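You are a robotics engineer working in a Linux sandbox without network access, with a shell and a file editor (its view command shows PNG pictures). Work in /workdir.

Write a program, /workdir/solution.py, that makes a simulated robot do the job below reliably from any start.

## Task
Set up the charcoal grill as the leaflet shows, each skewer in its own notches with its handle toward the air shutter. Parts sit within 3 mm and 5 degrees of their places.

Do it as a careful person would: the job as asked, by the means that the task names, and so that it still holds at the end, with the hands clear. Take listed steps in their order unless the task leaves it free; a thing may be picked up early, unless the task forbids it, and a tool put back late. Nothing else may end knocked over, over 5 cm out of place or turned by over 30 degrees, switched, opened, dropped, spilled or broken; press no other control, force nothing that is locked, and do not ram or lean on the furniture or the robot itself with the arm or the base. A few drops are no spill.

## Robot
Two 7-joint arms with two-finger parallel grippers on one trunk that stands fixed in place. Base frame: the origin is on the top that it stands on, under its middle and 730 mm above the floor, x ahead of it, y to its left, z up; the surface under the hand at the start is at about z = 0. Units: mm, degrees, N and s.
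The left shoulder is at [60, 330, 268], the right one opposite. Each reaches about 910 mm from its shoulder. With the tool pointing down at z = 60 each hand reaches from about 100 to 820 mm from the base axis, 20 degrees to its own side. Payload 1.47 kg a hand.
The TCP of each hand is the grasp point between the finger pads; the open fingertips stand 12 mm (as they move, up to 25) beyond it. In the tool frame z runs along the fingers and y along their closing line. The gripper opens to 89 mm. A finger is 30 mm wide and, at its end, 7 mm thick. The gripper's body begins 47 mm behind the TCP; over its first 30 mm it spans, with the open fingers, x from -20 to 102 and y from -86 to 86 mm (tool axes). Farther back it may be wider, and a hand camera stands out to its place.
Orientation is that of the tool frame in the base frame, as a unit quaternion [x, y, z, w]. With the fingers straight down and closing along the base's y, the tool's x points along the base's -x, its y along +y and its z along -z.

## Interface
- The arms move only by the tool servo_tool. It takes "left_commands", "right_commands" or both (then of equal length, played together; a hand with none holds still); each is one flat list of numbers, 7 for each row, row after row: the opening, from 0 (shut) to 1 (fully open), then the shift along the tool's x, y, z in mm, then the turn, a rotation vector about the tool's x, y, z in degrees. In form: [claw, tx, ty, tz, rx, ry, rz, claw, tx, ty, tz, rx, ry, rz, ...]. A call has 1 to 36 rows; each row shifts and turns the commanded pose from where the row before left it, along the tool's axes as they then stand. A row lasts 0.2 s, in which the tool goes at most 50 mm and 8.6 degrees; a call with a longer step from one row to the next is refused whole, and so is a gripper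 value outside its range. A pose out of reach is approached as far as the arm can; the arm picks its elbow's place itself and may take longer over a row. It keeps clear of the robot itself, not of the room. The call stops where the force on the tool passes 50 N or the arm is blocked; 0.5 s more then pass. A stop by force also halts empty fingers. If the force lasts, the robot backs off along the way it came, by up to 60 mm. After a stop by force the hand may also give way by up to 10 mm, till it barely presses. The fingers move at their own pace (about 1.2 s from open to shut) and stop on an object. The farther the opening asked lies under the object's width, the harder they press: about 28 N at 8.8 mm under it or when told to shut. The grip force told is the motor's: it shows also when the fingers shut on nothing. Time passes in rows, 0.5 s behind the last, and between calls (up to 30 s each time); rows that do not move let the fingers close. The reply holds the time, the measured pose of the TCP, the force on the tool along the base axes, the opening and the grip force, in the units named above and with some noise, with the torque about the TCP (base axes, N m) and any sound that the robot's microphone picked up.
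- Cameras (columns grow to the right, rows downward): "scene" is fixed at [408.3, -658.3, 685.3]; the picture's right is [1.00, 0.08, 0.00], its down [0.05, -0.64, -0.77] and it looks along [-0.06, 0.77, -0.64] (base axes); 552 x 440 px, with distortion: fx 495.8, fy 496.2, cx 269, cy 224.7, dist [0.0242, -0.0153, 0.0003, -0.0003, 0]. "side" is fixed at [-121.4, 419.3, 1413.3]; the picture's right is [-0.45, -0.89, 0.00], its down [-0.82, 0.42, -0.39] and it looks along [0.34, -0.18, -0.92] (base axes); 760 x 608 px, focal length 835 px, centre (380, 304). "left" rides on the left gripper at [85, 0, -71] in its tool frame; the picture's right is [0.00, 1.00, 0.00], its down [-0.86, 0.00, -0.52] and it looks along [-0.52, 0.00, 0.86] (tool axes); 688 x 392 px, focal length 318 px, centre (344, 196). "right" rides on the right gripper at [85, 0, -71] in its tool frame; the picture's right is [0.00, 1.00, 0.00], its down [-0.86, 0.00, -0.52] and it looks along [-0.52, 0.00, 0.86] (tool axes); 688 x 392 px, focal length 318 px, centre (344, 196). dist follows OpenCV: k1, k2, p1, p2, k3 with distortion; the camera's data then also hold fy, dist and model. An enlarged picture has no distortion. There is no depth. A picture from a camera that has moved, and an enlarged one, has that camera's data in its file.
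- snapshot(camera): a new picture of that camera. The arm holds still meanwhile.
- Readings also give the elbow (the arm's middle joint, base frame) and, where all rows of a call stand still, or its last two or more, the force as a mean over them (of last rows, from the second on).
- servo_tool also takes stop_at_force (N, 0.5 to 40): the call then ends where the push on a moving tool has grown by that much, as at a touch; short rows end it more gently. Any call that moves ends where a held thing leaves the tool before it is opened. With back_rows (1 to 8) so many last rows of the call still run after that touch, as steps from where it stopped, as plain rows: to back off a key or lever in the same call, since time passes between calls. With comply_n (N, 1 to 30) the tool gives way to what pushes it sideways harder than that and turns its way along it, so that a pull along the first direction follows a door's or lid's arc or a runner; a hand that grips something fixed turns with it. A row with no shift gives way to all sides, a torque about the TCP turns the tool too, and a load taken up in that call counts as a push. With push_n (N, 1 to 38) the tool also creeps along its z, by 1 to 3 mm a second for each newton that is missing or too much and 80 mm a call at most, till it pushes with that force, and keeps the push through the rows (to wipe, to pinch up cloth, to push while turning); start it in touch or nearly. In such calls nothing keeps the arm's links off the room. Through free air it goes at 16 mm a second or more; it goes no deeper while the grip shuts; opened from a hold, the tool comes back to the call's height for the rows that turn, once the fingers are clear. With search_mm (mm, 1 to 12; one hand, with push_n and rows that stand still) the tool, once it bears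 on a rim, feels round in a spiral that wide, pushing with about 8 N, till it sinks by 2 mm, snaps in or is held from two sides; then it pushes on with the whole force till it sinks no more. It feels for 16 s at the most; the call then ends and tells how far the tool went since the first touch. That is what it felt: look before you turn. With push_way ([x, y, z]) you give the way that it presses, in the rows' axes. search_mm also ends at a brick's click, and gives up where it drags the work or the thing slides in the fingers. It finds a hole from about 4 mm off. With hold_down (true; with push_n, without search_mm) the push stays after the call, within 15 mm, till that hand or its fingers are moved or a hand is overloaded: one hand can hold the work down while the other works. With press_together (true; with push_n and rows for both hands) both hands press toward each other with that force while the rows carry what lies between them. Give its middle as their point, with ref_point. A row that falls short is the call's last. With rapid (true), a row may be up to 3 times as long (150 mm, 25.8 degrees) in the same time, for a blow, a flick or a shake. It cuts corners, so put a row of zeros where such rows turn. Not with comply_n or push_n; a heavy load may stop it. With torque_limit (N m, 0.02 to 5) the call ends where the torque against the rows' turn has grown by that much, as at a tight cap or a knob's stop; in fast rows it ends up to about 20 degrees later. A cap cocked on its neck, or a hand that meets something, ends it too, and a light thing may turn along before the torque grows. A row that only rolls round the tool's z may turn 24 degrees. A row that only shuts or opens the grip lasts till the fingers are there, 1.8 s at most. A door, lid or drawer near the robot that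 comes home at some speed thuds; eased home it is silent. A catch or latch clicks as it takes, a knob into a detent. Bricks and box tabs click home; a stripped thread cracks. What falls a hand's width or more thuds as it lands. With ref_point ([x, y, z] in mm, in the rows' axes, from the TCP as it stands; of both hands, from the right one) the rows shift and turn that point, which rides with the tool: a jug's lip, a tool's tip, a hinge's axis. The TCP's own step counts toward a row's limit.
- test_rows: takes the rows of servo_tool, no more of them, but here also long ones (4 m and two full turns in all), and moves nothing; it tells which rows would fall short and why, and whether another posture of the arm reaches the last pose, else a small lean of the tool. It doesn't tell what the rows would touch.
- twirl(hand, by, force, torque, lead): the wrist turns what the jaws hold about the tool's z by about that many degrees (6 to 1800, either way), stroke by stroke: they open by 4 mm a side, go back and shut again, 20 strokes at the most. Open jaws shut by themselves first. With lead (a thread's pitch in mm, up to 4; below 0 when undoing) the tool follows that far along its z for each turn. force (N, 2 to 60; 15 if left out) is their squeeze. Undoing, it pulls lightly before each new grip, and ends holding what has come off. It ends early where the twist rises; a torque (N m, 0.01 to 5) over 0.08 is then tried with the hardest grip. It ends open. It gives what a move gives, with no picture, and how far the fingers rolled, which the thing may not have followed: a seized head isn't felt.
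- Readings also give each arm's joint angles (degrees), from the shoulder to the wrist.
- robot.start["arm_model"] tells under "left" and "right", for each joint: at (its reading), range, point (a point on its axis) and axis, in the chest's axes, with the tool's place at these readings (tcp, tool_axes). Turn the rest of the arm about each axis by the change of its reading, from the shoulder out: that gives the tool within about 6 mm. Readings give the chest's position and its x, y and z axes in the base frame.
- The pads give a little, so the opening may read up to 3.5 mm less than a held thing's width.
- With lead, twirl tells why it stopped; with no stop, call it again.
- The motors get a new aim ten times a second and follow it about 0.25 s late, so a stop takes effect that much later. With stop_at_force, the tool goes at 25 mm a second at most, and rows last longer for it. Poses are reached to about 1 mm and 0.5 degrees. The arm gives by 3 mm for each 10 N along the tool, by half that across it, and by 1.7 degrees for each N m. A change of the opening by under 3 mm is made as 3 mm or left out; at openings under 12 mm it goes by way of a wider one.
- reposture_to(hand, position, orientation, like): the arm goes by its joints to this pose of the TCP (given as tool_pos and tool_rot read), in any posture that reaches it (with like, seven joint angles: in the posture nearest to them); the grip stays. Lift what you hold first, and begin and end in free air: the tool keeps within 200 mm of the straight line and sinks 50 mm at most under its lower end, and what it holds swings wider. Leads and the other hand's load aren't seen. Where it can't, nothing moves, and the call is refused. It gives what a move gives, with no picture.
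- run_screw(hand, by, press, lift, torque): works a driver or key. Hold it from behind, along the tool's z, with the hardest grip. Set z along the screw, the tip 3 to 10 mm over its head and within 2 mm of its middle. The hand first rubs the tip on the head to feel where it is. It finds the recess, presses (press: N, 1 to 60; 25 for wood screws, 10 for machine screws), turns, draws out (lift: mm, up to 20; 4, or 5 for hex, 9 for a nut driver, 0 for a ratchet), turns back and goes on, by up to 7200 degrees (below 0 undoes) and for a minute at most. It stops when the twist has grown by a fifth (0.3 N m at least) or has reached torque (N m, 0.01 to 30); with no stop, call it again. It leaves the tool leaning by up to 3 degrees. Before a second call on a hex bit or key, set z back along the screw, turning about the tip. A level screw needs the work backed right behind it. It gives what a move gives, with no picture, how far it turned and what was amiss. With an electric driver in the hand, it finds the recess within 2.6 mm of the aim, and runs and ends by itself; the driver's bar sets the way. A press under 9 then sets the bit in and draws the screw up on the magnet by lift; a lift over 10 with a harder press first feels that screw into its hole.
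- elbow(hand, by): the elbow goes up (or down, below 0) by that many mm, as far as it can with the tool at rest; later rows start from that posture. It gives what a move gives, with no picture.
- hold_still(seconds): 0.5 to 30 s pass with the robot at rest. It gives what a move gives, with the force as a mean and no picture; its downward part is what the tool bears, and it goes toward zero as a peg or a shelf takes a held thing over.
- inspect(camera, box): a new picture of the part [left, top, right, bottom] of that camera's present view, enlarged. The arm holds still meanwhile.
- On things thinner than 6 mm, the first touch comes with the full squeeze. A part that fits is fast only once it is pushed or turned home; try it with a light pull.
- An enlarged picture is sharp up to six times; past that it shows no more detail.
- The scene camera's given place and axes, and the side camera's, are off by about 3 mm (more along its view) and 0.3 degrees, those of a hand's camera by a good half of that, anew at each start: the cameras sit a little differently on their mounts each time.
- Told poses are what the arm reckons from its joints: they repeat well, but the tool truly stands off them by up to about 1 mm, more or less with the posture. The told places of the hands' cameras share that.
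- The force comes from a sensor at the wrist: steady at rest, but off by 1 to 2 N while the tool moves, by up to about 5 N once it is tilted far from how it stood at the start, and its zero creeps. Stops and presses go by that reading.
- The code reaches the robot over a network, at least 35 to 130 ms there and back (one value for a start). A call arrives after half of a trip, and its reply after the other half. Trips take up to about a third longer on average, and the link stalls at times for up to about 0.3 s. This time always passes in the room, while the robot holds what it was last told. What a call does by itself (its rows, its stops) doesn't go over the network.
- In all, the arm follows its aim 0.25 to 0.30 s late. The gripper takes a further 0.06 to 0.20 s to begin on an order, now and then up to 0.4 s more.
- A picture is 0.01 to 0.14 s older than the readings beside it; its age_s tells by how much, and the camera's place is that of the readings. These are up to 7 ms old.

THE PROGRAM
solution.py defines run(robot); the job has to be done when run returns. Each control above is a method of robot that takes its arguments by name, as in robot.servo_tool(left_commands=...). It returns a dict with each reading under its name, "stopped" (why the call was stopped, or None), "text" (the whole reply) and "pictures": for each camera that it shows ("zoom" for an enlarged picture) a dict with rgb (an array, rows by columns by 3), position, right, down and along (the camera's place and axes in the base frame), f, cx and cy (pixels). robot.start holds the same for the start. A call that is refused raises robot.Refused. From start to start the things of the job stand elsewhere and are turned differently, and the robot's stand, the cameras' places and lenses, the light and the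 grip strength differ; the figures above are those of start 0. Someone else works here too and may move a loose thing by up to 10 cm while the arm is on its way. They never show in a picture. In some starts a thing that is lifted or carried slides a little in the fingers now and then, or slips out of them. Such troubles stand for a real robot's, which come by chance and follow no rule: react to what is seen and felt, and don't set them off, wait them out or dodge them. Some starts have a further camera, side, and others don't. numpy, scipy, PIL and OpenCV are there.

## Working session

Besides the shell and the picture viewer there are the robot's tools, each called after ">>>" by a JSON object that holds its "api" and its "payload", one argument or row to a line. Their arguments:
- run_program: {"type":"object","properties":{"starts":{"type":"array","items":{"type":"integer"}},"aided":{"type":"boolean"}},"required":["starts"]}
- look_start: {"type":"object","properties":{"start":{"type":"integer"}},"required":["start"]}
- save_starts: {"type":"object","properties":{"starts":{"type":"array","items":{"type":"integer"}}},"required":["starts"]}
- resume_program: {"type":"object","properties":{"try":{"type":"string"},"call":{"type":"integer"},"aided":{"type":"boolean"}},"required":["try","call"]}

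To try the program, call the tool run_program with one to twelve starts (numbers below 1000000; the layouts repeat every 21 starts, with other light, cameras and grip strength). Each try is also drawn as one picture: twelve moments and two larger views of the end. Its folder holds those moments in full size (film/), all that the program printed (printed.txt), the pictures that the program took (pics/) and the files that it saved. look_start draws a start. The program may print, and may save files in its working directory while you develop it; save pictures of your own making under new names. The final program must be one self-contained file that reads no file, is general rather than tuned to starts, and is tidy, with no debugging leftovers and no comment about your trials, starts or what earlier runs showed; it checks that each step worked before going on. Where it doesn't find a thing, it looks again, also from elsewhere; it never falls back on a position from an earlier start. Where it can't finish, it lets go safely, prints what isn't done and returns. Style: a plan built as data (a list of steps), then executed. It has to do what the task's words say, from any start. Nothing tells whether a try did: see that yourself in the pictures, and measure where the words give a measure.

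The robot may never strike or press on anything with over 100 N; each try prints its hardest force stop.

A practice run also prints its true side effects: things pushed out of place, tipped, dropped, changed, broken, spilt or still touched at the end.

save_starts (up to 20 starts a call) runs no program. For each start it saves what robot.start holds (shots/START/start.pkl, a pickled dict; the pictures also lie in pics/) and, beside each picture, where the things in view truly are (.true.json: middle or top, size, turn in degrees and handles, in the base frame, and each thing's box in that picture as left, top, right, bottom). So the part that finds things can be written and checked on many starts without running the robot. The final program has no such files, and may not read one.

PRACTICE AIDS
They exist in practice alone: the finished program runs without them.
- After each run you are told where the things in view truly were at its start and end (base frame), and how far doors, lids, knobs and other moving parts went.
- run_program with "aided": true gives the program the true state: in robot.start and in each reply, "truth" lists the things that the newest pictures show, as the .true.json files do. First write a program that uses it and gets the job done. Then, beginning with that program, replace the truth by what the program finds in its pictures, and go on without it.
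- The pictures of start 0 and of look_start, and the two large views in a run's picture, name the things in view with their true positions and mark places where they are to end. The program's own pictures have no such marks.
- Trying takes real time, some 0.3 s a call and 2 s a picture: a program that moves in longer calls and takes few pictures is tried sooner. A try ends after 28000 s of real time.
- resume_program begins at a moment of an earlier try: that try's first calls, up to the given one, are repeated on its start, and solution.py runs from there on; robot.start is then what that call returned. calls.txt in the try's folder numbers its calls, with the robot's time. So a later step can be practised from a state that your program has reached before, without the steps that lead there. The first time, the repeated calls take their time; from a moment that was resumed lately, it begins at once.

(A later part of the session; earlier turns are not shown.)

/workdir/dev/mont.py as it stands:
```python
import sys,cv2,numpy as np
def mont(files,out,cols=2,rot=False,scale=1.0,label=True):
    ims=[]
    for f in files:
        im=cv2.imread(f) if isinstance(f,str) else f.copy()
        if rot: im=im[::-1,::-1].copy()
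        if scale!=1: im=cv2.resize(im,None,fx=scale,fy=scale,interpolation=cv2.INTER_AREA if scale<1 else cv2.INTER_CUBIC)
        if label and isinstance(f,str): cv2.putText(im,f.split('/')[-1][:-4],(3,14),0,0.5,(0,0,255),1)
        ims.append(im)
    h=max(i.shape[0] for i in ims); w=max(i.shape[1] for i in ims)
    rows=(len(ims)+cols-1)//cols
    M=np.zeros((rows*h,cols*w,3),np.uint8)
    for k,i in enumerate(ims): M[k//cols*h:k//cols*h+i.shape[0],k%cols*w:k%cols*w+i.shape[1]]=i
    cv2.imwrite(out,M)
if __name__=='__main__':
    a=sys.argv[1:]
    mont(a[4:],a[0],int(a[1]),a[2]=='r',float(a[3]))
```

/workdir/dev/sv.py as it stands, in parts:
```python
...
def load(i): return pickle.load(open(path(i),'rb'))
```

```bash
cd /workdir; cat dev/survey_tail.py dev/lib.py dev/sv.py dev/t_find.py dev/py dev/base.py
```

```text
GRILL_BOX=np.array([box(150,88,(0,12)),box(136,77,(0,123))])
def truth_obstacles(truth):
    obs=[]
    for t in truth:
        s=np.array(t['size'])/2
        if t['name']=='leaflet':
            obs.append((pose([*t['centre'][:2],0],z=t['yaw'])@pose([0,-96.5,0],x=54),np.array([box(210,(0,327),(-100,0))])))
        elif t['name']=='air shutter': obs.append((pose(t['centre'],z=t['yaw']),np.array([box(33,48,27)])))
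        else: obs.append((pose(t['centre'],z=t['yaw']),np.array([box(*s)])))
    return obs
class Bot:
    def __init__(s, robot):
        s.r = robot; s.last = robot.start
        s.arm = {h: Arm(robot.start['arm_model'][h], np.array(robot.start['chest position'])) for h in ('left', 'right')}
        s.truth={}; s.note(robot.start); s.log=[]
    def note(s,r):
        seen={}
        for t in r.get('truth') or []: seen.setdefault(t['name'],[]).append(t)
        for n,l in seen.items():
            if len(l)>=len(s.truth.get(n,[])): s.truth[n]=l
    def pose(s, h):
        T = np.eye(4); T[:3, 3] = s.last[h+'_tool_pos']; T[:3, :3] = Rotation.from_quat(s.last[h+'_tool_rot']).as_matrix(); return T
    def q(s, h): return np.array(s.last[h+'_joint angles'])
    def clear(s,h,Q):
        A=s.arm[h]; T,B,r=A.link_spheres(Q); P,pr=hand_points(88.8); o='left' if h=='right' else 'right'
        To,Bo,ro=s.arm[o].link_spheres(s.q(o))
        other=[(np.eye(4),np.array([np.r_[b,[.8*x]*3,0] for b,x in zip(Bo[0],ro)])),(To[0],np.array([box((-60,110),88,(-150,25))])),s.arm[o].column]
        obs=[TABLE,ROOM]+other+truth_obstacles(sum(s.truth.values(),[]))
        if 'leaflet' not in s.truth: obs.append((np.eye(4),np.array([box((540,740),800,(0,270))])))
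        return np.minimum(clearance(obs+[A.column],apply(T,P),pr),clearance(obs,B,r))
    def path(s,h,q0,q1):
        A=s.arm[h]
        def ok(a,b):
            c=s.clear(h,np.linspace(a,b,int(np.abs(b-a).max()/4)+2)); return c.min()>=min(15,c[0]-1,c[-1]-1)
        if ok(q0,q1): return [q1]
        for j2,j4 in ((-30,130),(-50,140),(-10,110),(-40,110),(-60,160)):
            for f in (.5,.2,.8):
                v=q0+(q1-q0)*f; v[1:6]=[j2,0,j4,0,180-j4-j2]
                if ok(q0,v) and ok(v,q1): return [v,q1]
            v=q0.copy(); v[1:6]=[j2,0,j4,0,180-j4-j2]; w=q1.copy(); w[1:6]=v[1:6]
            if ok(q0,v) and ok(v,w) and ok(w,q1): return [v,w,q1]
    def go(s,h,goals):
        A=s.arm[h]; Q,st=A.solve(goals); goals=np.reshape(goals,(-1,4,4))
        c=s.clear(h,Q)
        for i in np.argsort(st+np.arange(len(st))*.3):
            if st[i]>4 or c[i]<20: continue
            p=s.path(h,s.q(h),Q[i])
            if not p: continue
            t0=s.last['clock']; q=s.q(h)
            try:
                for w in p:
                    n=int(np.abs((w-q)/[1,1,1,1,1,1,2.5]).max()/70)+1
                    for k in range(1,n+1):
                        v=q+(w-q)*k/n; T=goals[i] if (w is p[-1] and k==n) else A.forward(v)[0][0]
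                        s.last=s.r.reposture_to(hand=h,position=T[:3,3].tolist(),orientation=Rotation.from_matrix(T[:3,:3]).as_quat().tolist(),like=v.tolist())
                        if s.last['stopped']: print('STOP',s.last['stopped'])
                    q=w
            except s.r.Refused as e:
                print('REFUSED',h,e,q.round(),v.round()); continue

            return True
        print('NO WAY',h); return False
    def shot(s,h,tag,zooms=()):
        s.last=s.r.hold_still(seconds=1.0)
        r=s.r.snapshot(camera=h); s.note(r); s.keep(h,tag,r['pictures'][h],r)
        C = inv(s.pose(h)@CAMERA)
        for X, k in zooms:
            X = C@[*X, 1]; u = 344+317.7*X[0]/X[2]; v = 196+317.7*X[1]/X[2]
            w, hh = 344/k, 196/k
            u = np.clip(u, w, 688-w); v = np.clip(v, hh, 392-hh)
            r=s.r.inspect(camera=h, box=[int(u-w), int(v-hh), int(u+w), int(v+hh)]); s.keep(h,tag+'_zoom',r['pictures']['zoom'],r)
    def keep(s,h,tag,pic,r):
        s.log.append(dict(hand=h,tag=tag,shot=pic,tool=s.pose(h),opening=s.last[h+'_grip_width'],truth=r.get('truth'),joints={k:s.q(k) for k in s.arm},keys=list(r)))

def run(robot):
    import pickle
    np.set_printoptions(precision=1,suppress=True,linewidth=200)
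    b=Bot(robot)
    park={'left':pose([110,640,380],z=260)@DOWN,'right':pose([110,-640,380],z=100)@DOWN}
    def F(n,i=0):
        g=b.truth[n][i]; M=pose(np.array(g['centre'])*[1,1,0],z=g['yaw']); return lambda *x: apply(M,x)
    def az(h,p): return heading(p-b.arm[h].shoulder)
    b.go('right',park['right'])
    for h,spots in (('left',[(380,-60),(380,250),(340,560)]),('right',[(380,100),(380,-170),(340,-480)])):
        for x,y in spots:
            if b.go(h,[view([x,y,z],[x,y,0],180) for z in (540,500,460)]): b.shot(h,'overview')
        W=F('clay table grill'); a=az(h,W(0,0,0))
        for rel,lean,d in ((-120,0,300),(-40,31,270),(40,0,280),(120,31,270)):
            goals=[]
            for dr,dl,dd in itertools.product((0,20,-20),(0,12,-12),(0,50)):
                t=a+180+rel+dr; v=apply(pose(z=t),[-math.sin(math.radians(lean+dl)),0,math.cos(math.radians(lean+dl))])
                goals.append(view(W(0,0,100)+v*(d+dd),W(0,0,100),t))
            if b.go(h,goals): b.shot(h,'grill')
        yaw=b.truth['clay table grill'][0]['yaw']
        if b.go(h,[view(W(x,y,z),W(0,-70,60),yaw+t) for x,y,z in ((0,-150,320),(60,-130,330),(-60,-130,330),(0,-100,380)) for t in (90,0,180,-90)]): b.shot(h,'front',[(W(0,-70,55),3)])
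        if h=='left' and 'leaflet' in b.truth:
            L=F('leaflet'); t=b.truth['leaflet'][0]['yaw']
            if b.go(h,[view(L(x,y,z),L(150,-55,60),t+tt) for tt in (-90,90) for x,y,z in ((150,-200,300),(100,-180,330),(150,-150,370),(50,-150,400))]): b.shot(h,'leaflet',[(L(153,-53,62),4)])
        for n,i in ([('iron fire grate',0),('notched rail',0),('notched rail',-1)] if h=='left' else [('air shutter',0),('charcoal stick',0),('chicken skewer',0),('pepper skewer',0),('meatball skewer',0)]):
            if n not in b.truth: continue
            c=F(n,i)(0,0,15); a=az(h,c)
            for rel in ((0,) if 'rail' in n or 'charc' in n else (-50,50)):
                goals=[]
                for dr,lean,d in itertools.product((0,40,-40,90,-90),(22,10,34),(240,290)):
                    t=a+180+rel+dr; v=apply(pose(z=t),[-math.sin(math.radians(lean)),0,math.cos(math.radians(lean))])
                    goals.append(view(c+v*d,c,t))
                if b.go(h,goals): b.shot(h,n)
        b.go(h,park[h])
    pickle.dump(dict(log=b.log,truth=b.truth,start={k:v for k,v in robot.start.items()}),open('survey.pkl','wb'))
import sys,os; sys.path.insert(0,'/workdir/dev')
for _f in ('a_geometry','b_shapes','c_things','d_vision','d_search','e_arm'):
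    _p=f'/workdir/src/{_f}.py'
    if os.path.exists(_p): exec(compile(open(_p).read(),_p,'exec'))
import sv,pickle,time
from mont import mont
np.set_printoptions(precision=2,suppress=True,linewidth=200)
def table_colour(pics):
    g=np.stack(np.meshgrid(np.arange(100,700,10),np.arange(-400,700,10),[0]),-1).reshape(-1,3).astype(float)
    return np.median(np.vstack([sample(p.colour,p.pixels(g[p.sees(g,[(p.tool,p.fingers)])])[0][None])[0] for p in pics]),0)
def pictures(d,mounts=None,tags=None):
    out=[]
    for h in ('left','right'):
        ps=[]
        for e in d['log']:
            if e['hand']==h and (tags is None or e['tag'] in tags or e['tag']=='overview'):
                p=Picture(e['shot'],e['tool'],e['opening'],mounts[h] if mounts else CAMERA); p.tag=e['tag']; p.hand=h; p.rgb=e['shot']['rgb']; p.truth=e['truth'] or []; p.opening=e['opening']; ps.append(p)
        t=table_colour([p for p in ps if p.tag=='overview'])
        for p in ps: p.balance(t)
        out+=[p for p in ps if tags is None or p.tag in tags]
    return out
def overlay(p,items,zoom=1,screens=(),crop=None,fingers=True):
    im=(255*(p.rgb[:,:,::-1]/255.)**.7).astype(np.uint8)
    if zoom!=1: im=cv2.resize(im,None,fx=zoom,fy=zoom,interpolation=cv2.INTER_CUBIC)
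    allp=[]
    for shape,T in items:
        t=Traces(p,shape,T,[*screens]+[(p.tool,p.fingers)]*fingers,2)
        if not len(t.index): continue
        e,v,w=t.nearest(.4); P=(t.pixels+.5)*zoom-.5; allp.append(P)
        for a,n,vv in zip(P,t.normals,v):
            tt=n[::-1]*[1,-1]*1.2*zoom**.5; cv2.line(im,tuple(((a-tt)*16).astype(int)),tuple(((a+tt)*16).astype(int)),(0,255,0) if vv>.2 else (0,0,255),1,cv2.LINE_AA,4)
    if crop and allp:
        c=(np.vstack(allp).min(0)+np.vstack(allp).max(0))/2; w,h=crop
        x=int(np.clip(c[0]-w/2,0,max(0,im.shape[1]-w))); y=int(np.clip(c[1]-h/2,0,max(0,im.shape[0]-h))); im=im[y:y+h,x:x+w]
    return im
def geofit(make,par,free,groups,rounds,sig,fingers=True,prior=3.):
    """groups: [T, pictures, screens]; each group's pose is free within sig (base axes about its origin). Schur per group."""
    par0=dict(par); T0=[g[0].copy() for g in groups]; mv=[np.zeros(6) for g in groups]; sig=np.array(sig,float)
    for tol in rounds:
        S=make(par); D=[]
        for k in free:
            for h in (.01,-.01,.001,-.001):
                s=make({**par,k:par[k]+h})
                if s.edges.shape==S.edges.shape and np.abs(s.edges-S.edges).max()<.2: break
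            else: s=S; print('stuck',k)
            D.append((s.edges-S.edges)/h)
        n=len(free); H=np.eye(n)/prior**2; b=-np.array([par[k]-par0[k] for k in free])/prior**2; keep=[]; Q=[]
        for gi,(T,pics,scr) in enumerate(groups):
            Hg=np.zeros((n+6,n+6)); bg=np.zeros(n+6); about=pose(T0[gi][:3,3]) if len(sig)==6 else T0[gi]
            for p in pics:
                t=Traces(p,S,T,[*scr]+[(p.tool,p.fingers)]*fingers,max(2,2*tol))
                if not len(t.index): continue
                e,v,w=t.nearest(tol); sl=t.sides@T[:3,:3]; E=S.edges[t.index]; Pl=apply(inv(T),t.points)
                o=(unit(Pl-E[:,:3])*sl).sum(1)
                J=np.c_[np.array([(d[t.index,:3]*sl).sum(1)+d[t.index,12]*o for d in D]).reshape(n,len(e)).T,t.rates(about)]
                Hg+=J.T@(w[:,None]*J); bg+=J.T@(w*e); Q.append(v.mean())
            A=inv(Hg[n:,n:]+np.diag(sig[:6]**-2.)); r=bg[n:]-mv[gi]/sig[:6]**2; B=Hg[:n,n:]
            H+=Hg[:n,:n]-B@A@B.T; b+=bg[:n]-B@A@r; keep.append((A,B,r,about))
        x=np.linalg.solve(H,b) if n else np.zeros(0)
        for k,d in zip(free,x): par[k]+=d
        for gi,(A,B,r,about) in enumerate(keep):
            mv[gi]+=A@(r-B.T@x); groups[gi][0]=about@nudge(mv[gi])@inv(about)@T0[gi]
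    if n: print(' '.join(f'{k}={par[k]:.2f}({s:.2f})' for k,s in zip(free,np.sqrt(np.diag(inv(H))))))
    print('quality',np.mean(Q).round(3),'moved mean',np.mean(mv,0),'sd',np.std(mv,0))
import pickle,glob,numpy as np
def path(i): return sorted(glob.glob(f'/workdir/runs/00[789]_start{i}/survey.pkl'))[-1]
def load(i): return pickle.load(open(path(i),'rb'))
from lib import *
import lib
mounts=pickle.load(open('dev/mounts.pkl','rb'))
def tp(t):
    n=t['name']; c=t['centre']; B=pose(c,z=t['yaw']); G=pose([*c[:2],0],z=t['yaw'])
    if 'grill' in n: return G@pose([0,4,0])
    if 'leaflet' in n: return G@pose([0,-96.5,5],x=60)
    if n in('rail holder','shutter stand','skewer plate'): return G
    if 'grate' in n: return B@pose([0,0,-16])
    if 'rail' in n: return B@pose([0,0,-12])
    if 'shutter' in n: return pose(c,x=73,z=t['yaw'])@pose([0,11.5,-46])
    if 'charc' in n: return B@pose(z=90)
    return B@pose([0,14,0])
ORDER=[('leaflet',LEAFLET),('clay table grill',GRILL),('rail holder',HOLDER),('shutter stand',STAND),('skewer plate',PLATE),('iron fire grate',GRATE),('pepper skewer',PEPPER),('chicken skewer',CHICKEN),('meatball skewer',MEATBALL),('notched rail',RAIL),('notched rail',RAIL),('charcoal stick',CHARCOAL),('charcoal stick',CHARCOAL),('air shutter',SHUTTER)]
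def err(K,T,ts):
    e=[offset(tp(t)@S,T) for t in ts for S in K.twins]; e=min(e,key=lambda o:norm(o[:3])+abs(o[5])+abs(o[4])); return norm(e[:3]),max(abs(e[5]),abs(e[4]))
if __name__=='__main__':
  for i in map(int,sys.argv[1:]):
    d=sv.load(i); ps=pictures(d,mounts[i],('overview',)); t0=time.time(); known=[]; out=[]; items=[]
    tru=dict(d['truth']); tru['clay table grill']=[t for p in ps for t in p.truth if 'grill' in t['name']][:1]
    for k,(n,K) in enumerate(ORDER):
        if k in(0,1,2): chart=Chart(ps,(20,-720),(760,860),solids(known))
        lib.DEBUG=[0]
        T,s=find(K,chart,known,(0,8.5) if K.loose else (0,))
        if T is None: out.append(f'{n[:7]} NONE!!'); continue
        e=err(K,T,tru[n]); bad=e[0]>6 or e[1]>4
        alt=[.4*a+b*c/(c+15) for a,b,c,F in lib.DEBUG[1:] if not any(norm(offset(T@S,F)[:3])<12 and norm(offset(T@S,F)[3:])<15 for S in K.twins)]
        out.append(f'{n[:4]} {s:.2f}/{max(alt+[0]):.2f}'+(f' BAD({e[0]:.0f},{e[1]:.0f})' if bad else f'~{e[0]:.0f}' if e[0]>2.5 else ''))
        known.append(Thing(n,K,T)); items.append((K.shape,T))
    print(i,f'{time.time()-t0:.0f}s',' '.join(out),flush=True)
    mont([overlay(p,items) for p in ps],f'v/f{i}.png',2)
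#!/bin/sh
PYTHONPATH=/workdir/dev:$PYTHONPATH OMP_NUM_THREADS=1 OPENBLAS_NUM_THREADS=1 exec python3 "$@"
import math
import numpy as np
import cv2
from scipy.spatial.transform import Rotation as Rot, Slerp

def unit(v):
    v = np.asarray(v, float); return v/np.linalg.norm(v)

def down(yaw_deg=0.0):
    """tool pointing down; yaw 0 = start orientation"""
    return Rot.from_euler('z', yaw_deg, degrees=True).as_matrix() @ np.diag([-1.0, 1.0, -1.0])

CAM_P = np.array([85.0, 0, -71.0])
CAM_A = np.array([[0,1,0],[-0.856,0,-0.517],[-0.517,0,0.856]]).T   # columns right, down, along

class Bot:
    def __init__(s, robot):
        s.r = robot; s.last = robot.start
        s.grip = {h: min(1, robot.start[h+'_grip_width']/88.8) for h in ('left','right')}
    def pose(s, h):
        return np.array(s.last[h+'_tool_pos'], float), Rot.from_quat(s.last[h+'_tool_rot']).as_matrix()
    def rows(s, h, way, step=40, turn=8, grip=None):
        p, R = s.pose(h); out = []
        g = s.grip[h] if grip is None else grip
        for q, Q in way:
            q = np.asarray(q, float)
            rv = Rot.from_matrix(R.T@Q).as_rotvec()
            n = max(1, math.ceil(np.linalg.norm(q-p)/step), math.ceil(np.degrees(np.linalg.norm(rv))/turn))
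            d = (q-p)/n
            for i in range(n):
                out.append([g, *(R.T@d), *np.degrees(rv/n)])
                R = R@Rot.from_rotvec(rv/n).as_matrix()
            p = q
        return out
    def move(s, h, way, step=40, turn=8, grip=None, **kw):
        rows = s.rows(h, way, step, turn, grip)
        if grip is not None: s.grip[h] = grip
        for i in range(0, len(rows), 36):
            s.last = s.r.servo_tool(**{h+'_commands': [float(x) for r in rows[i:i+36] for x in r]}, **kw)
            if s.last['stopped']: print('stopped', s.last['stopped']); break
        return s.last
    def lookpose(s, eye, target, up=(0,0,1)):
        a = unit(np.array(target, float)-eye); r = unit(np.cross(a, up)); d = np.cross(a, r)
        R = np.array([r,d,a]).T @ CAM_A.T
        u,_,vt = np.linalg.svd(R); R = u@vt
        return np.array(eye)-R@CAM_P, R

def looker(b, robot):
    def look(h, eye, tgt, up, zooms=(), snap=True, rep=False):
        p, R = b.lookpose(np.array(eye,float), tgt, up)
        if rep:
            r = b.last = robot.reposture_to(hand=h, position=[float(x) for x in p], orientation=[float(x) for x in Rot.from_matrix(R).as_quat()])
        r = b.move(h, [(p,R)])
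        b.last = r = robot.hold_still(seconds=1)
        print(h, np.round(p), np.round(b.pose(h)[0]), r[h+'_joint angles'])
        shot(h, zooms)
    def shot(h, zooms=()):
        pic = robot.snapshot(camera=h)['pictures'][h]
        for X, k in zooms:
            X = np.array(X)-pic['position']; u = 344+pic['f']*(X@pic['right'])/(X@pic['along']); v = 196+pic['f']*(X@pic['down'])/(X@pic['along'])
            w, hh = 344/k, 196/k
            u = np.clip(u, w, 688-w); v = np.clip(v, hh, 392-hh)
            robot.inspect(camera=h, box=[int(u-w), int(v-hh), int(u+w), int(v+hh)])
    return look, shot
```

View /workdir/start0/pics/000_scene.png

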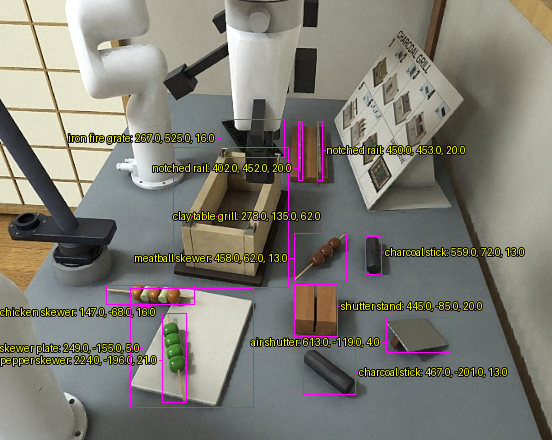

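View /workdir/start0/pics/000_side.png

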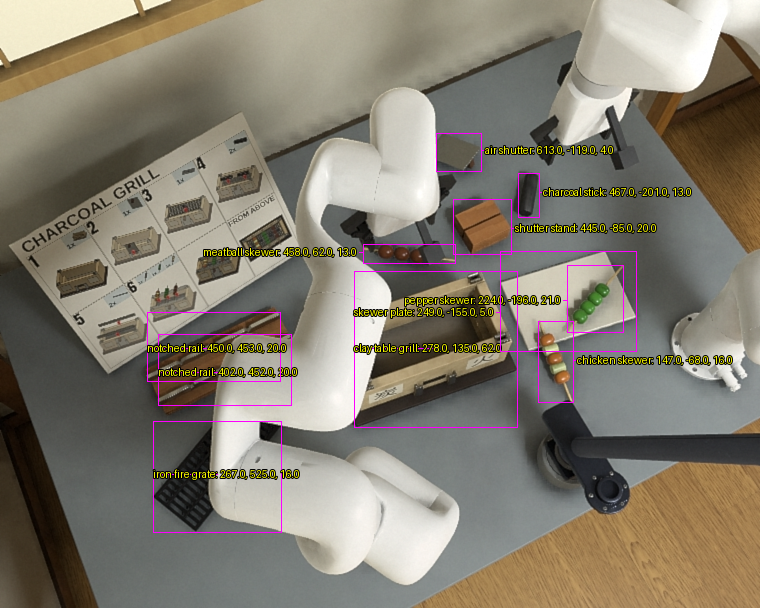

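```bash
cd /workdir; cat dev/g_fing.py dev/tr.py dev/mont.py; ls runs; ls runs/009_start16 runs/009_start16/* | head -80; cat > dev/t0.py <<'E'
from lib import *
for i in range(21):
    d=sv.load(i); s=f'{i:2d} '
    for n,l in sorted(d['truth'].items()):
        for t in l: s+=f"{n.split()[-1][:3] if 'skewer' not in n[5:] else n[:3]}({t['centre'][0]:.0f},{t['centre'][1]:.0f},{t['centre'][2]:.0f}|{t['yaw']:.0f}) "
    print(s)
E
dev/py dev/t0.py
```

```text
from lib import *
def make(p):
    g=type('o',(),p); X,Y,Z=np.eye(3); rows=[]
    for s in (1,-1):
        P=lambda x,y,z:np.array([x,s*y,z])
        rows+=[edge(P(15.5,g.yo,2),P(15.5,g.yo,8),(X,s*Y),0,1),edge(P(15.5,46.8,g.zt),P(15.5,49.9,g.zt),(X,Z),0,.5),
               edge(P(-11,g.yi,g.zp),P(11,g.yi,g.zp),(-s*Y,Z),0,1),edge(P(g.xf,g.yi,-22),P(g.xf,g.yi,6),(-s*Y,-X),0,1),
               edge(P(g.xr,g.yr,-19),P(g.xr,g.yr,-3),(X,s*Y),0,1)]
    return Shape(('rubber',[box(1,1,1)],np.vstack(rows)))
par=dict(yo=51.4,zt=10,yi=44.4,zp=10.5,xf=-14.5,yr=58,xr=7)
groups=[]; T0=inv(pose(CAMERA[:3,3])); ops=[]
for i in range(21):
    d=sv.load(i); ps=pictures(d,tags=('overview',))
    for h in ('left','right'):
        q=[p for p in ps if p.hand==h]; ops.append(q[0].opening)
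        for p in q: p.tool=T0; p.fingers=np.zeros((0,7)); p.rgb=None
        groups.append([T0,q,[]])
sp=(1.3,1.3,1.3,.15,.15,.15)
for it in range(4):
    S=make(par); gs=[]
    for g in groups: gs.append([fit(S,T0,g[1],sp,about=np.eye(4))[0],g[1],[]])
    o=np.array([offset(T0,g[0]) for g in gs]); print('mean',o.mean(0),'sd',o.std(0))
    for g in gs: g[0]=pose(-o.mean(0)[:3])@g[0]
    geofit(make,par,['yo','zt','zp','xf','yr'],gs,[1.5,1,.5,.4],(.02,.02,.02,.001,.001,.001),fingers=False)
S=make(par); mounts={}
for k,g in enumerate(groups):
    T,q,n=fit(S,T0,g[1],sp,about=np.eye(4)); mounts.setdefault(k//2,{})[('left','right')[k%2]]=inv(T)@T0@CAMERA
    if q<.5: print(k,q)
print(np.c_[ops,o][:12])
pickle.dump(mounts,open('dev/mounts.pkl','wb'))
import pickle,json,glob,numpy as np,cv2
def start(i): return pickle.load(open(f'/workdir/shots/{i}/start.pkl','rb'))
def truth(i):
    T={}
    for f in glob.glob(f'/workdir/shots/{i}/pics/*.true.json'):
        for t in json.load(open(f))['things']:
            T[(t['name'],tuple(t['centre']))]=t
    return list(T.values())
def proj(p,X):
    X=np.asarray(X,float)-p['position']
    z=X@p['along']; x=X@p['right']/z; y=X@p['down']/z
    if 'dist' in p:
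        k1,k2,p1,p2,k3=p['dist']; r=x*x+y*y; k=1+k1*r+k2*r*r+k3*r**3
        x,y=x*k+2*p1*x*y+p2*(r+2*x*x), y*k+p1*(r+2*y*y)+2*p2*x*y
    return np.stack([p['cx']+p['f']*x,p['cy']+p.get('fy',p['f'])*y],-1)
def loadpic(f):
    p={k:(np.array(v) if isinstance(v,list) else v) for k,v in json.load(open(f[:-4]+'.json')).items()}
    p['rgb']=cv2.imread(f)[:,:,::-1].copy(); return p
def ray(p,uv):
    uv=np.asarray(uv,float)
    return ((uv[...,0:1]-p['cx'])/p['f']*p['right']+(uv[...,1:2]-p['cy'])/p.get('fy',p['f'])*p['down']+p['along'])
def ortho(p,o,ex,ey,xr,yr,s=2.0,grid=10):
    """resample the picture onto the plane o+x*ex+y*ey, y up; with grid ticks"""
    xs=np.arange(xr[0],xr[1],1/s); ys=np.arange(yr[1],yr[0],-1/s)
    X=np.array(o,float)+xs[None,:,None]*np.array(ex,float)+ys[:,None,None]*np.array(ey,float)
    uv=proj(p,X).astype(np.float32)-0.5
    im=cv2.remap(p['rgb'],uv[...,0],uv[...,1],cv2.INTER_CUBIC)[:,:,::-1].copy()
    if grid:
        ov=im.copy()
        for x in range(int(np.ceil(xr[0]/grid))*grid,int(xr[1]),grid):
            u=int(round((x-xr[0])*s)); cv2.line(ov,(u,0),(u,im.shape[0]),(0,0,255) if x%(5*grid)==0 else (255,255,0),1)
        for y in range(int(np.ceil(yr[0]/grid))*grid,int(yr[1]),grid):
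            v=int(round((yr[1]-y)*s)); cv2.line(ov,(0,v),(im.shape[1],v),(0,0,255) if y%(5*grid)==0 else (255,255,0),1)
        im=cv2.addWeighted(im,0.75,ov,0.25,0)
        for x in range(int(np.ceil(xr[0]/grid/5))*grid*5,int(xr[1]),grid*5): cv2.putText(im,str(x),(int((x-xr[0])*s)+2,10),0,0.4,(0,0,255),1)
        for y in range(int(np.ceil(yr[0]/grid/5))*grid*5,int(yr[1]),grid*5): cv2.putText(im,str(y),(0,int((yr[1]-y)*s)-2),0,0.4,(0,0,255),1)
    return im
import sys,cv2,numpy as np
def mont(files,out,cols=2,rot=False,scale=1.0,label=True):
    ims=[]
    for f in files:
        im=cv2.imread(f) if isinstance(f,str) else f.copy()
        if rot: im=im[::-1,::-1].copy()
        if scale!=1: im=cv2.resize(im,None,fx=scale,fy=scale,interpolation=cv2.INTER_AREA if scale<1 else cv2.INTER_CUBIC)
        if label and isinstance(f,str): cv2.putText(im,f.split('/')[-1][:-4],(3,14),0,0.5,(0,0,255),1)
        ims.append(im)
    h=max(i.shape[0] for i in ims); w=max(i.shape[1] for i in ims)
    rows=(len(ims)+cols-1)//cols
    M=np.zeros((rows*h,cols*w,3),np.uint8)
    for k,i in enumerate(ims): M[k//cols*h:k//cols*h+i.shape[0],k%cols*w:k%cols*w+i.shape[1]]=i
    cv2.imwrite(out,M)
if __name__=='__main__':
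    a=sys.argv[1:]
    mont(a[4:],a[0],int(a[1]),a[2]=='r',float(a[3]))
003_start0
004_start0
005_start9
006_start9
007_start0
007_start9
008_start1
008_start10
008_start11
008_start2
008_start3
008_start4
008_start5
008_start6
008_start7
008_start8
009_start12
009_start13
009_start14
009_start15
009_start16
009_start17
009_start18
009_start19
009_start20
runs/009_start16/calls.txt
runs/009_start16/film.png
runs/009_start16/printed.txt
runs/009_start16/solution.py
runs/009_start16/survey.pkl

runs/009_start16:
calls.txt
film
film.png
pics
printed.txt
solution.py
survey.pkl

runs/009_start16/film:
00_0s.png
01_12s.png
02_31s.png
03_45s.png
04_55s.png
05_73s.png
06_86s.png
07_104s.png
08_117s.png
09_132s.png
10_156s.png
11_165s.png

runs/009_start16/pics:
000_left.json
000_left.png
000_right.json
000_right.png
000_scene.json
000_scene.png
000_side.json
000_side.png
006_left.json
006_left.png
010_left.json
010_left.png
015_left.json
015_left.png
020_left.json
020_left.png
024_left.json
024_left.png
027_left.json
027_left.png
031_left.json
031_left.png
036_left.json
036_left.png
037_zoom.json
037_zoom.png
042_left.json
042_left.png
043_zoom.json
043_zoom.png
049_left.json
049_left.png
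053_left.json
053_left.png
056_left.json
056_left.png
060_left.json
060_left.png
070_right.json
070_right.png
074_right.json
074_right.png
079_right.json
079_right.png
084_right.json
084_right.png
088_right.json
088_right.png
091_right.json
091_right.png
 0 shu(613,-119,4|-63) sti(559,72,13|-92) sti(467,-201,13|-40) chi(147,-68,16|-98) gri(278,135,62|-97) gra(267,525,16|117) lea(623,449,133|-81) mea(458,62,13|-35) rai(402,452,20|-89) rai(450,453,20|-89) pep(224,-196,21|22) hol(426,453,9|-89) sta(445,-85,20|-90) pla(249,-155,5|-99) 
 1 shu(544,183,4|26) sti(349,-217,13|-86) sti(442,-72,13|157) chi(191,-92,21|-106) gri(324,239,62|-97) gra(82,538,16|112) lea(606,492,133|-88) mea(205,1,21|-116) rai(342,572,20|-97) rai(390,566,20|-97) pep(187,-230,17|23) hol(366,569,9|-97) sta(445,15,20|-90) pla(204,-95,5|-106) 
 2 shu(415,130,4|-174) sti(509,122,13|-62) sti(414,-91,13|72) chi(181,-155,21|-118) gri(249,237,62|-77) gra(101,587,16|-48) lea(620,526,133|-90) mea(496,217,13|92) rai(322,566,20|-81) rai(463,460,12|-83) pep(634,15,13|148) hol(346,570,9|-81) sta(445,15,20|-90) pla(261,-76,5|-98) 
 3 shu(401,-239,4|66) sti(490,-126,13|-94) sti(645,-76,13|-100) chi(462,265,13|-3) gri(291,243,62|-94) gra(117,562,16|-146) lea(632,394,133|-84) mea(572,8,13|-8) rai(303,610,20|-93) rai(450,591,12|72) pep(141,53,13|161) hol(327,608,9|-93) sta(445,15,20|-90) pla(295,-60,5|-90) 
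 4 shu(611,153,4|-55) sti(544,5,13|168) sti(417,-267,13|-172) chi(296,-222,13|92) gri(298,271,62|-161) gra(138,595,16|99) lea(584,555,133|-91) mea(208,-28,21|-78) rai(380,582,20|-83) rai(428,588,20|-83) pep(302,102,13|97) hol(404,585,9|-83) sta(445,15,20|-90) pla(237,-91,5|-78) 
 5 shu(522,180,4|4) sti(588,64,13|-20) sti(551,-89,13|-81) chi(356,-127,13|-173) gri(296,256,62|-91) gra(159,588,16|100) lea(623,528,133|-82) mea(173,11,24|119) rai(257,643,12|-84) rai(438,279,12|92) pep(250,-177,22|-142) hol(375,550,9|-90) sta(445,15,20|-90) pla(237,-72,5|-88) 
 6 shu(255,-235,4|141) sti(403,148,13|-114) sti(502,-126,13|148) chi(397,-187,13|6) gri(257,248,62|-92) gra(106,595,16|-22) lea(623,536,133|-89) mea(187,65,13|-103) rai(481,357,12|80) rai(464,644,12|83) pep(165,-80,20|100) hol(375,550,9|-90) sta(445,15,20|-90) pla(249,-80,5|-95) 
 7 shu(502,17,4|-158) sti(449,-132,13|28) sti(490,-54,13|-164) chi(229,-85,21|-79) gri(244,192,62|-99) gra(146,518,16|63) lea(551,492,133|-90) mea(465,162,13|-74) rai(334,515,20|-81) rai(382,522,20|-81) pep(191,-219,21|91) hol(358,518,9|-81) sta(395,-35,20|-90) pla(232,-158,5|-93) 
 8 shu(570,71,4|172) sti(557,-124,13|-90) sti(484,-160,13|-7) chi(258,-115,21|-88) gri(268,190,62|-89) gra(207,576,16|37) lea(634,400,133|-84) mea(241,-24,21|-87) rai(395,521,20|-81) rai(442,529,20|-81) pep(544,-258,13|-92) hol(419,525,9|-81) sta(445,-35,20|-90) pla(259,-90,5|-87) 
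 9 shu(145,26,4|44) sti(430,-325,13|-56) sti(460,45,13|29) chi(288,-273,21|-139) gri(281,180,62|-1) gra(210,492,16|92) lea(583,304,133|-91) mea(208,-134,21|-73) rai(339,423,20|-79) rai(115,541,12|-90) pep(587,-39,13|78) hol(363,428,9|-79) sta(395,-85,20|-90) pla(241,-194,5|-73) 
10 shu(577,-33,4|154) sti(561,-111,13|-171) sti(452,-209,13|84) chi(555,229,13|137) gri(251,241,62|-107) gra(191,522,16|167) lea(604,565,133|-87) mea(288,-267,13|-142) rai(351,550,20|-90) rai(457,527,12|-87) pep(177,-109,17|-116) hol(375,550,9|-90) sta(445,15,20|-90) pla(271,-57,5|-88) 
11 shu(518,135,4|132) sti(484,-155,13|-100) sti(405,-109,13|71) chi(262,-53,21|-89) gri(276,236,62|92) gra(121,567,16|102) lea(609,502,133|-84) mea(260,14,21|-89) rai(456,472,12|87) rai(251,569,12|83) pep(226,-187,13|90) hol(375,550,9|-90) sta(445,15,20|-90) pla(276,-53,5|-89) 
12 shu(398,24,4|85) sti(418,-277,13|-116) sti(644,-204,13|147) chi(216,-174,21|-76) gri(253,187,62|178) gra(238,508,16|79) lea(620,276,133|-94) mea(150,-92,21|-105) rai(453,380,12|-96) rai(399,450,20|-90) pep(229,-258,21|72) hol(375,450,9|-90) sta(406,-65,20|-67) pla(230,-171,5|-76) 
13 shu(460,-122,4|-66) sti(440,193,13|-96) sti(643,97,13|-172) chi(196,-123,21|-18) gri(263,246,62|-84) gra(229,600,16|-86) lea(633,482,133|-92) mea(149,12,21|111) rai(414,536,20|-87) rai(461,539,20|-87) pep(305,-242,13|-21) hol(437,537,9|-87) sta(445,15,20|-90) pla(216,-65,5|-74) 
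14 shu(447,216,4|73) sti(584,136,13|168) sti(544,-112,13|99) chi(176,53,13|94) gri(274,257,62|-90) gra(247,591,16|71) lea(626,519,133|-84) mea(164,-62,19|132) rai(396,551,20|-86) rai(444,554,20|-86) pep(414,-162,13|169) hol(420,552,9|-86) sta(445,15,20|-90) pla(255,-92,5|-89) 
15 shu(622,47,4|136) sti(412,-206,13|-86) sti(624,-196,13|43) chi(204,-108,21|38) gri(325,191,62|173) gra(219,480,16|93) lea(626,392,133|-90) mea(262,-309,13|82) rai(457,476,12|-92) rai(394,443,20|-94) pep(261,32,13|72) hol(370,444,9|-94) sta(445,-85,20|-90) pla(246,-147,5|-100) 
16 shu(523,-198,4|-53) sti(499,-523,13|139) sti(628,-302,13|-98) chi(150,-447,13|-97) gri(291,-177,62|-95) gra(153,145,16|-15) lea(635,84,133|-92) mea(273,-370,21|90) rai(468,27,12|88) rai(131,-160,12|-84) pep(256,-586,19|-136) hol(375,150,9|-90) sta(445,-385,20|-90) pla(295,-460,5|-90) 
17 shu(452,221,4|-124) sti(422,58,13|-93) sti(527,1,13|168) chi(258,-186,21|-66) gri(247,142,62|-77) gra(205,469,16|88) lea(611,455,133|-91) mea(272,-107,21|-79) rai(470,550,12|-95) rai(383,494,20|-92) pep(522,-289,13|98) hol(359,494,9|-92) sta(445,-85,20|-90) pla(299,-170,5|-79) 
18 shu(315,0,13|134) sti(420,-106,13|-16) sti(512,161,13|149) chi(479,-244,13|37) gri(288,233,62|179) gra(156,553,16|49) lea(628,456,133|-92) mea(229,-207,13|-89) rai(452,495,12|-91) rai(362,491,20|-92) pep(214,-77,21|-156) hol(338,492,9|-92) sta(445,15,20|-90) pla(276,-64,5|-91) 
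19 shu(548,-44,4|-180) sti(406,-101,13|-88) sti(537,-152,13|17) chi(151,-69,21|-82) gri(331,199,62|-5) gra(164,621,16|42) lea(624,410,133|-89) mea(229,37,21|97) rai(424,561,12|-86) rai(373,553,20|-89) pep(328,-231,13|155) hol(349,553,9|-89) sta(479,1,20|-88) pla(219,-54,5|-89) 
20 shu(165,203,4|168) sti(443,-340,13|-78) sti(458,-195,13|-98) chi(200,-164,21|-102) gri(340,152,62|89) gra(193,498,16|98) lea(594,461,133|-91) mea(544,-142,13|-173) rai(333,448,20|-88) rai(381,450,20|-88) pep(197,-320,13|28) hol(357,449,9|-88) sta(445,-85,20|-90) pla(265,-199,5|-118) 
```

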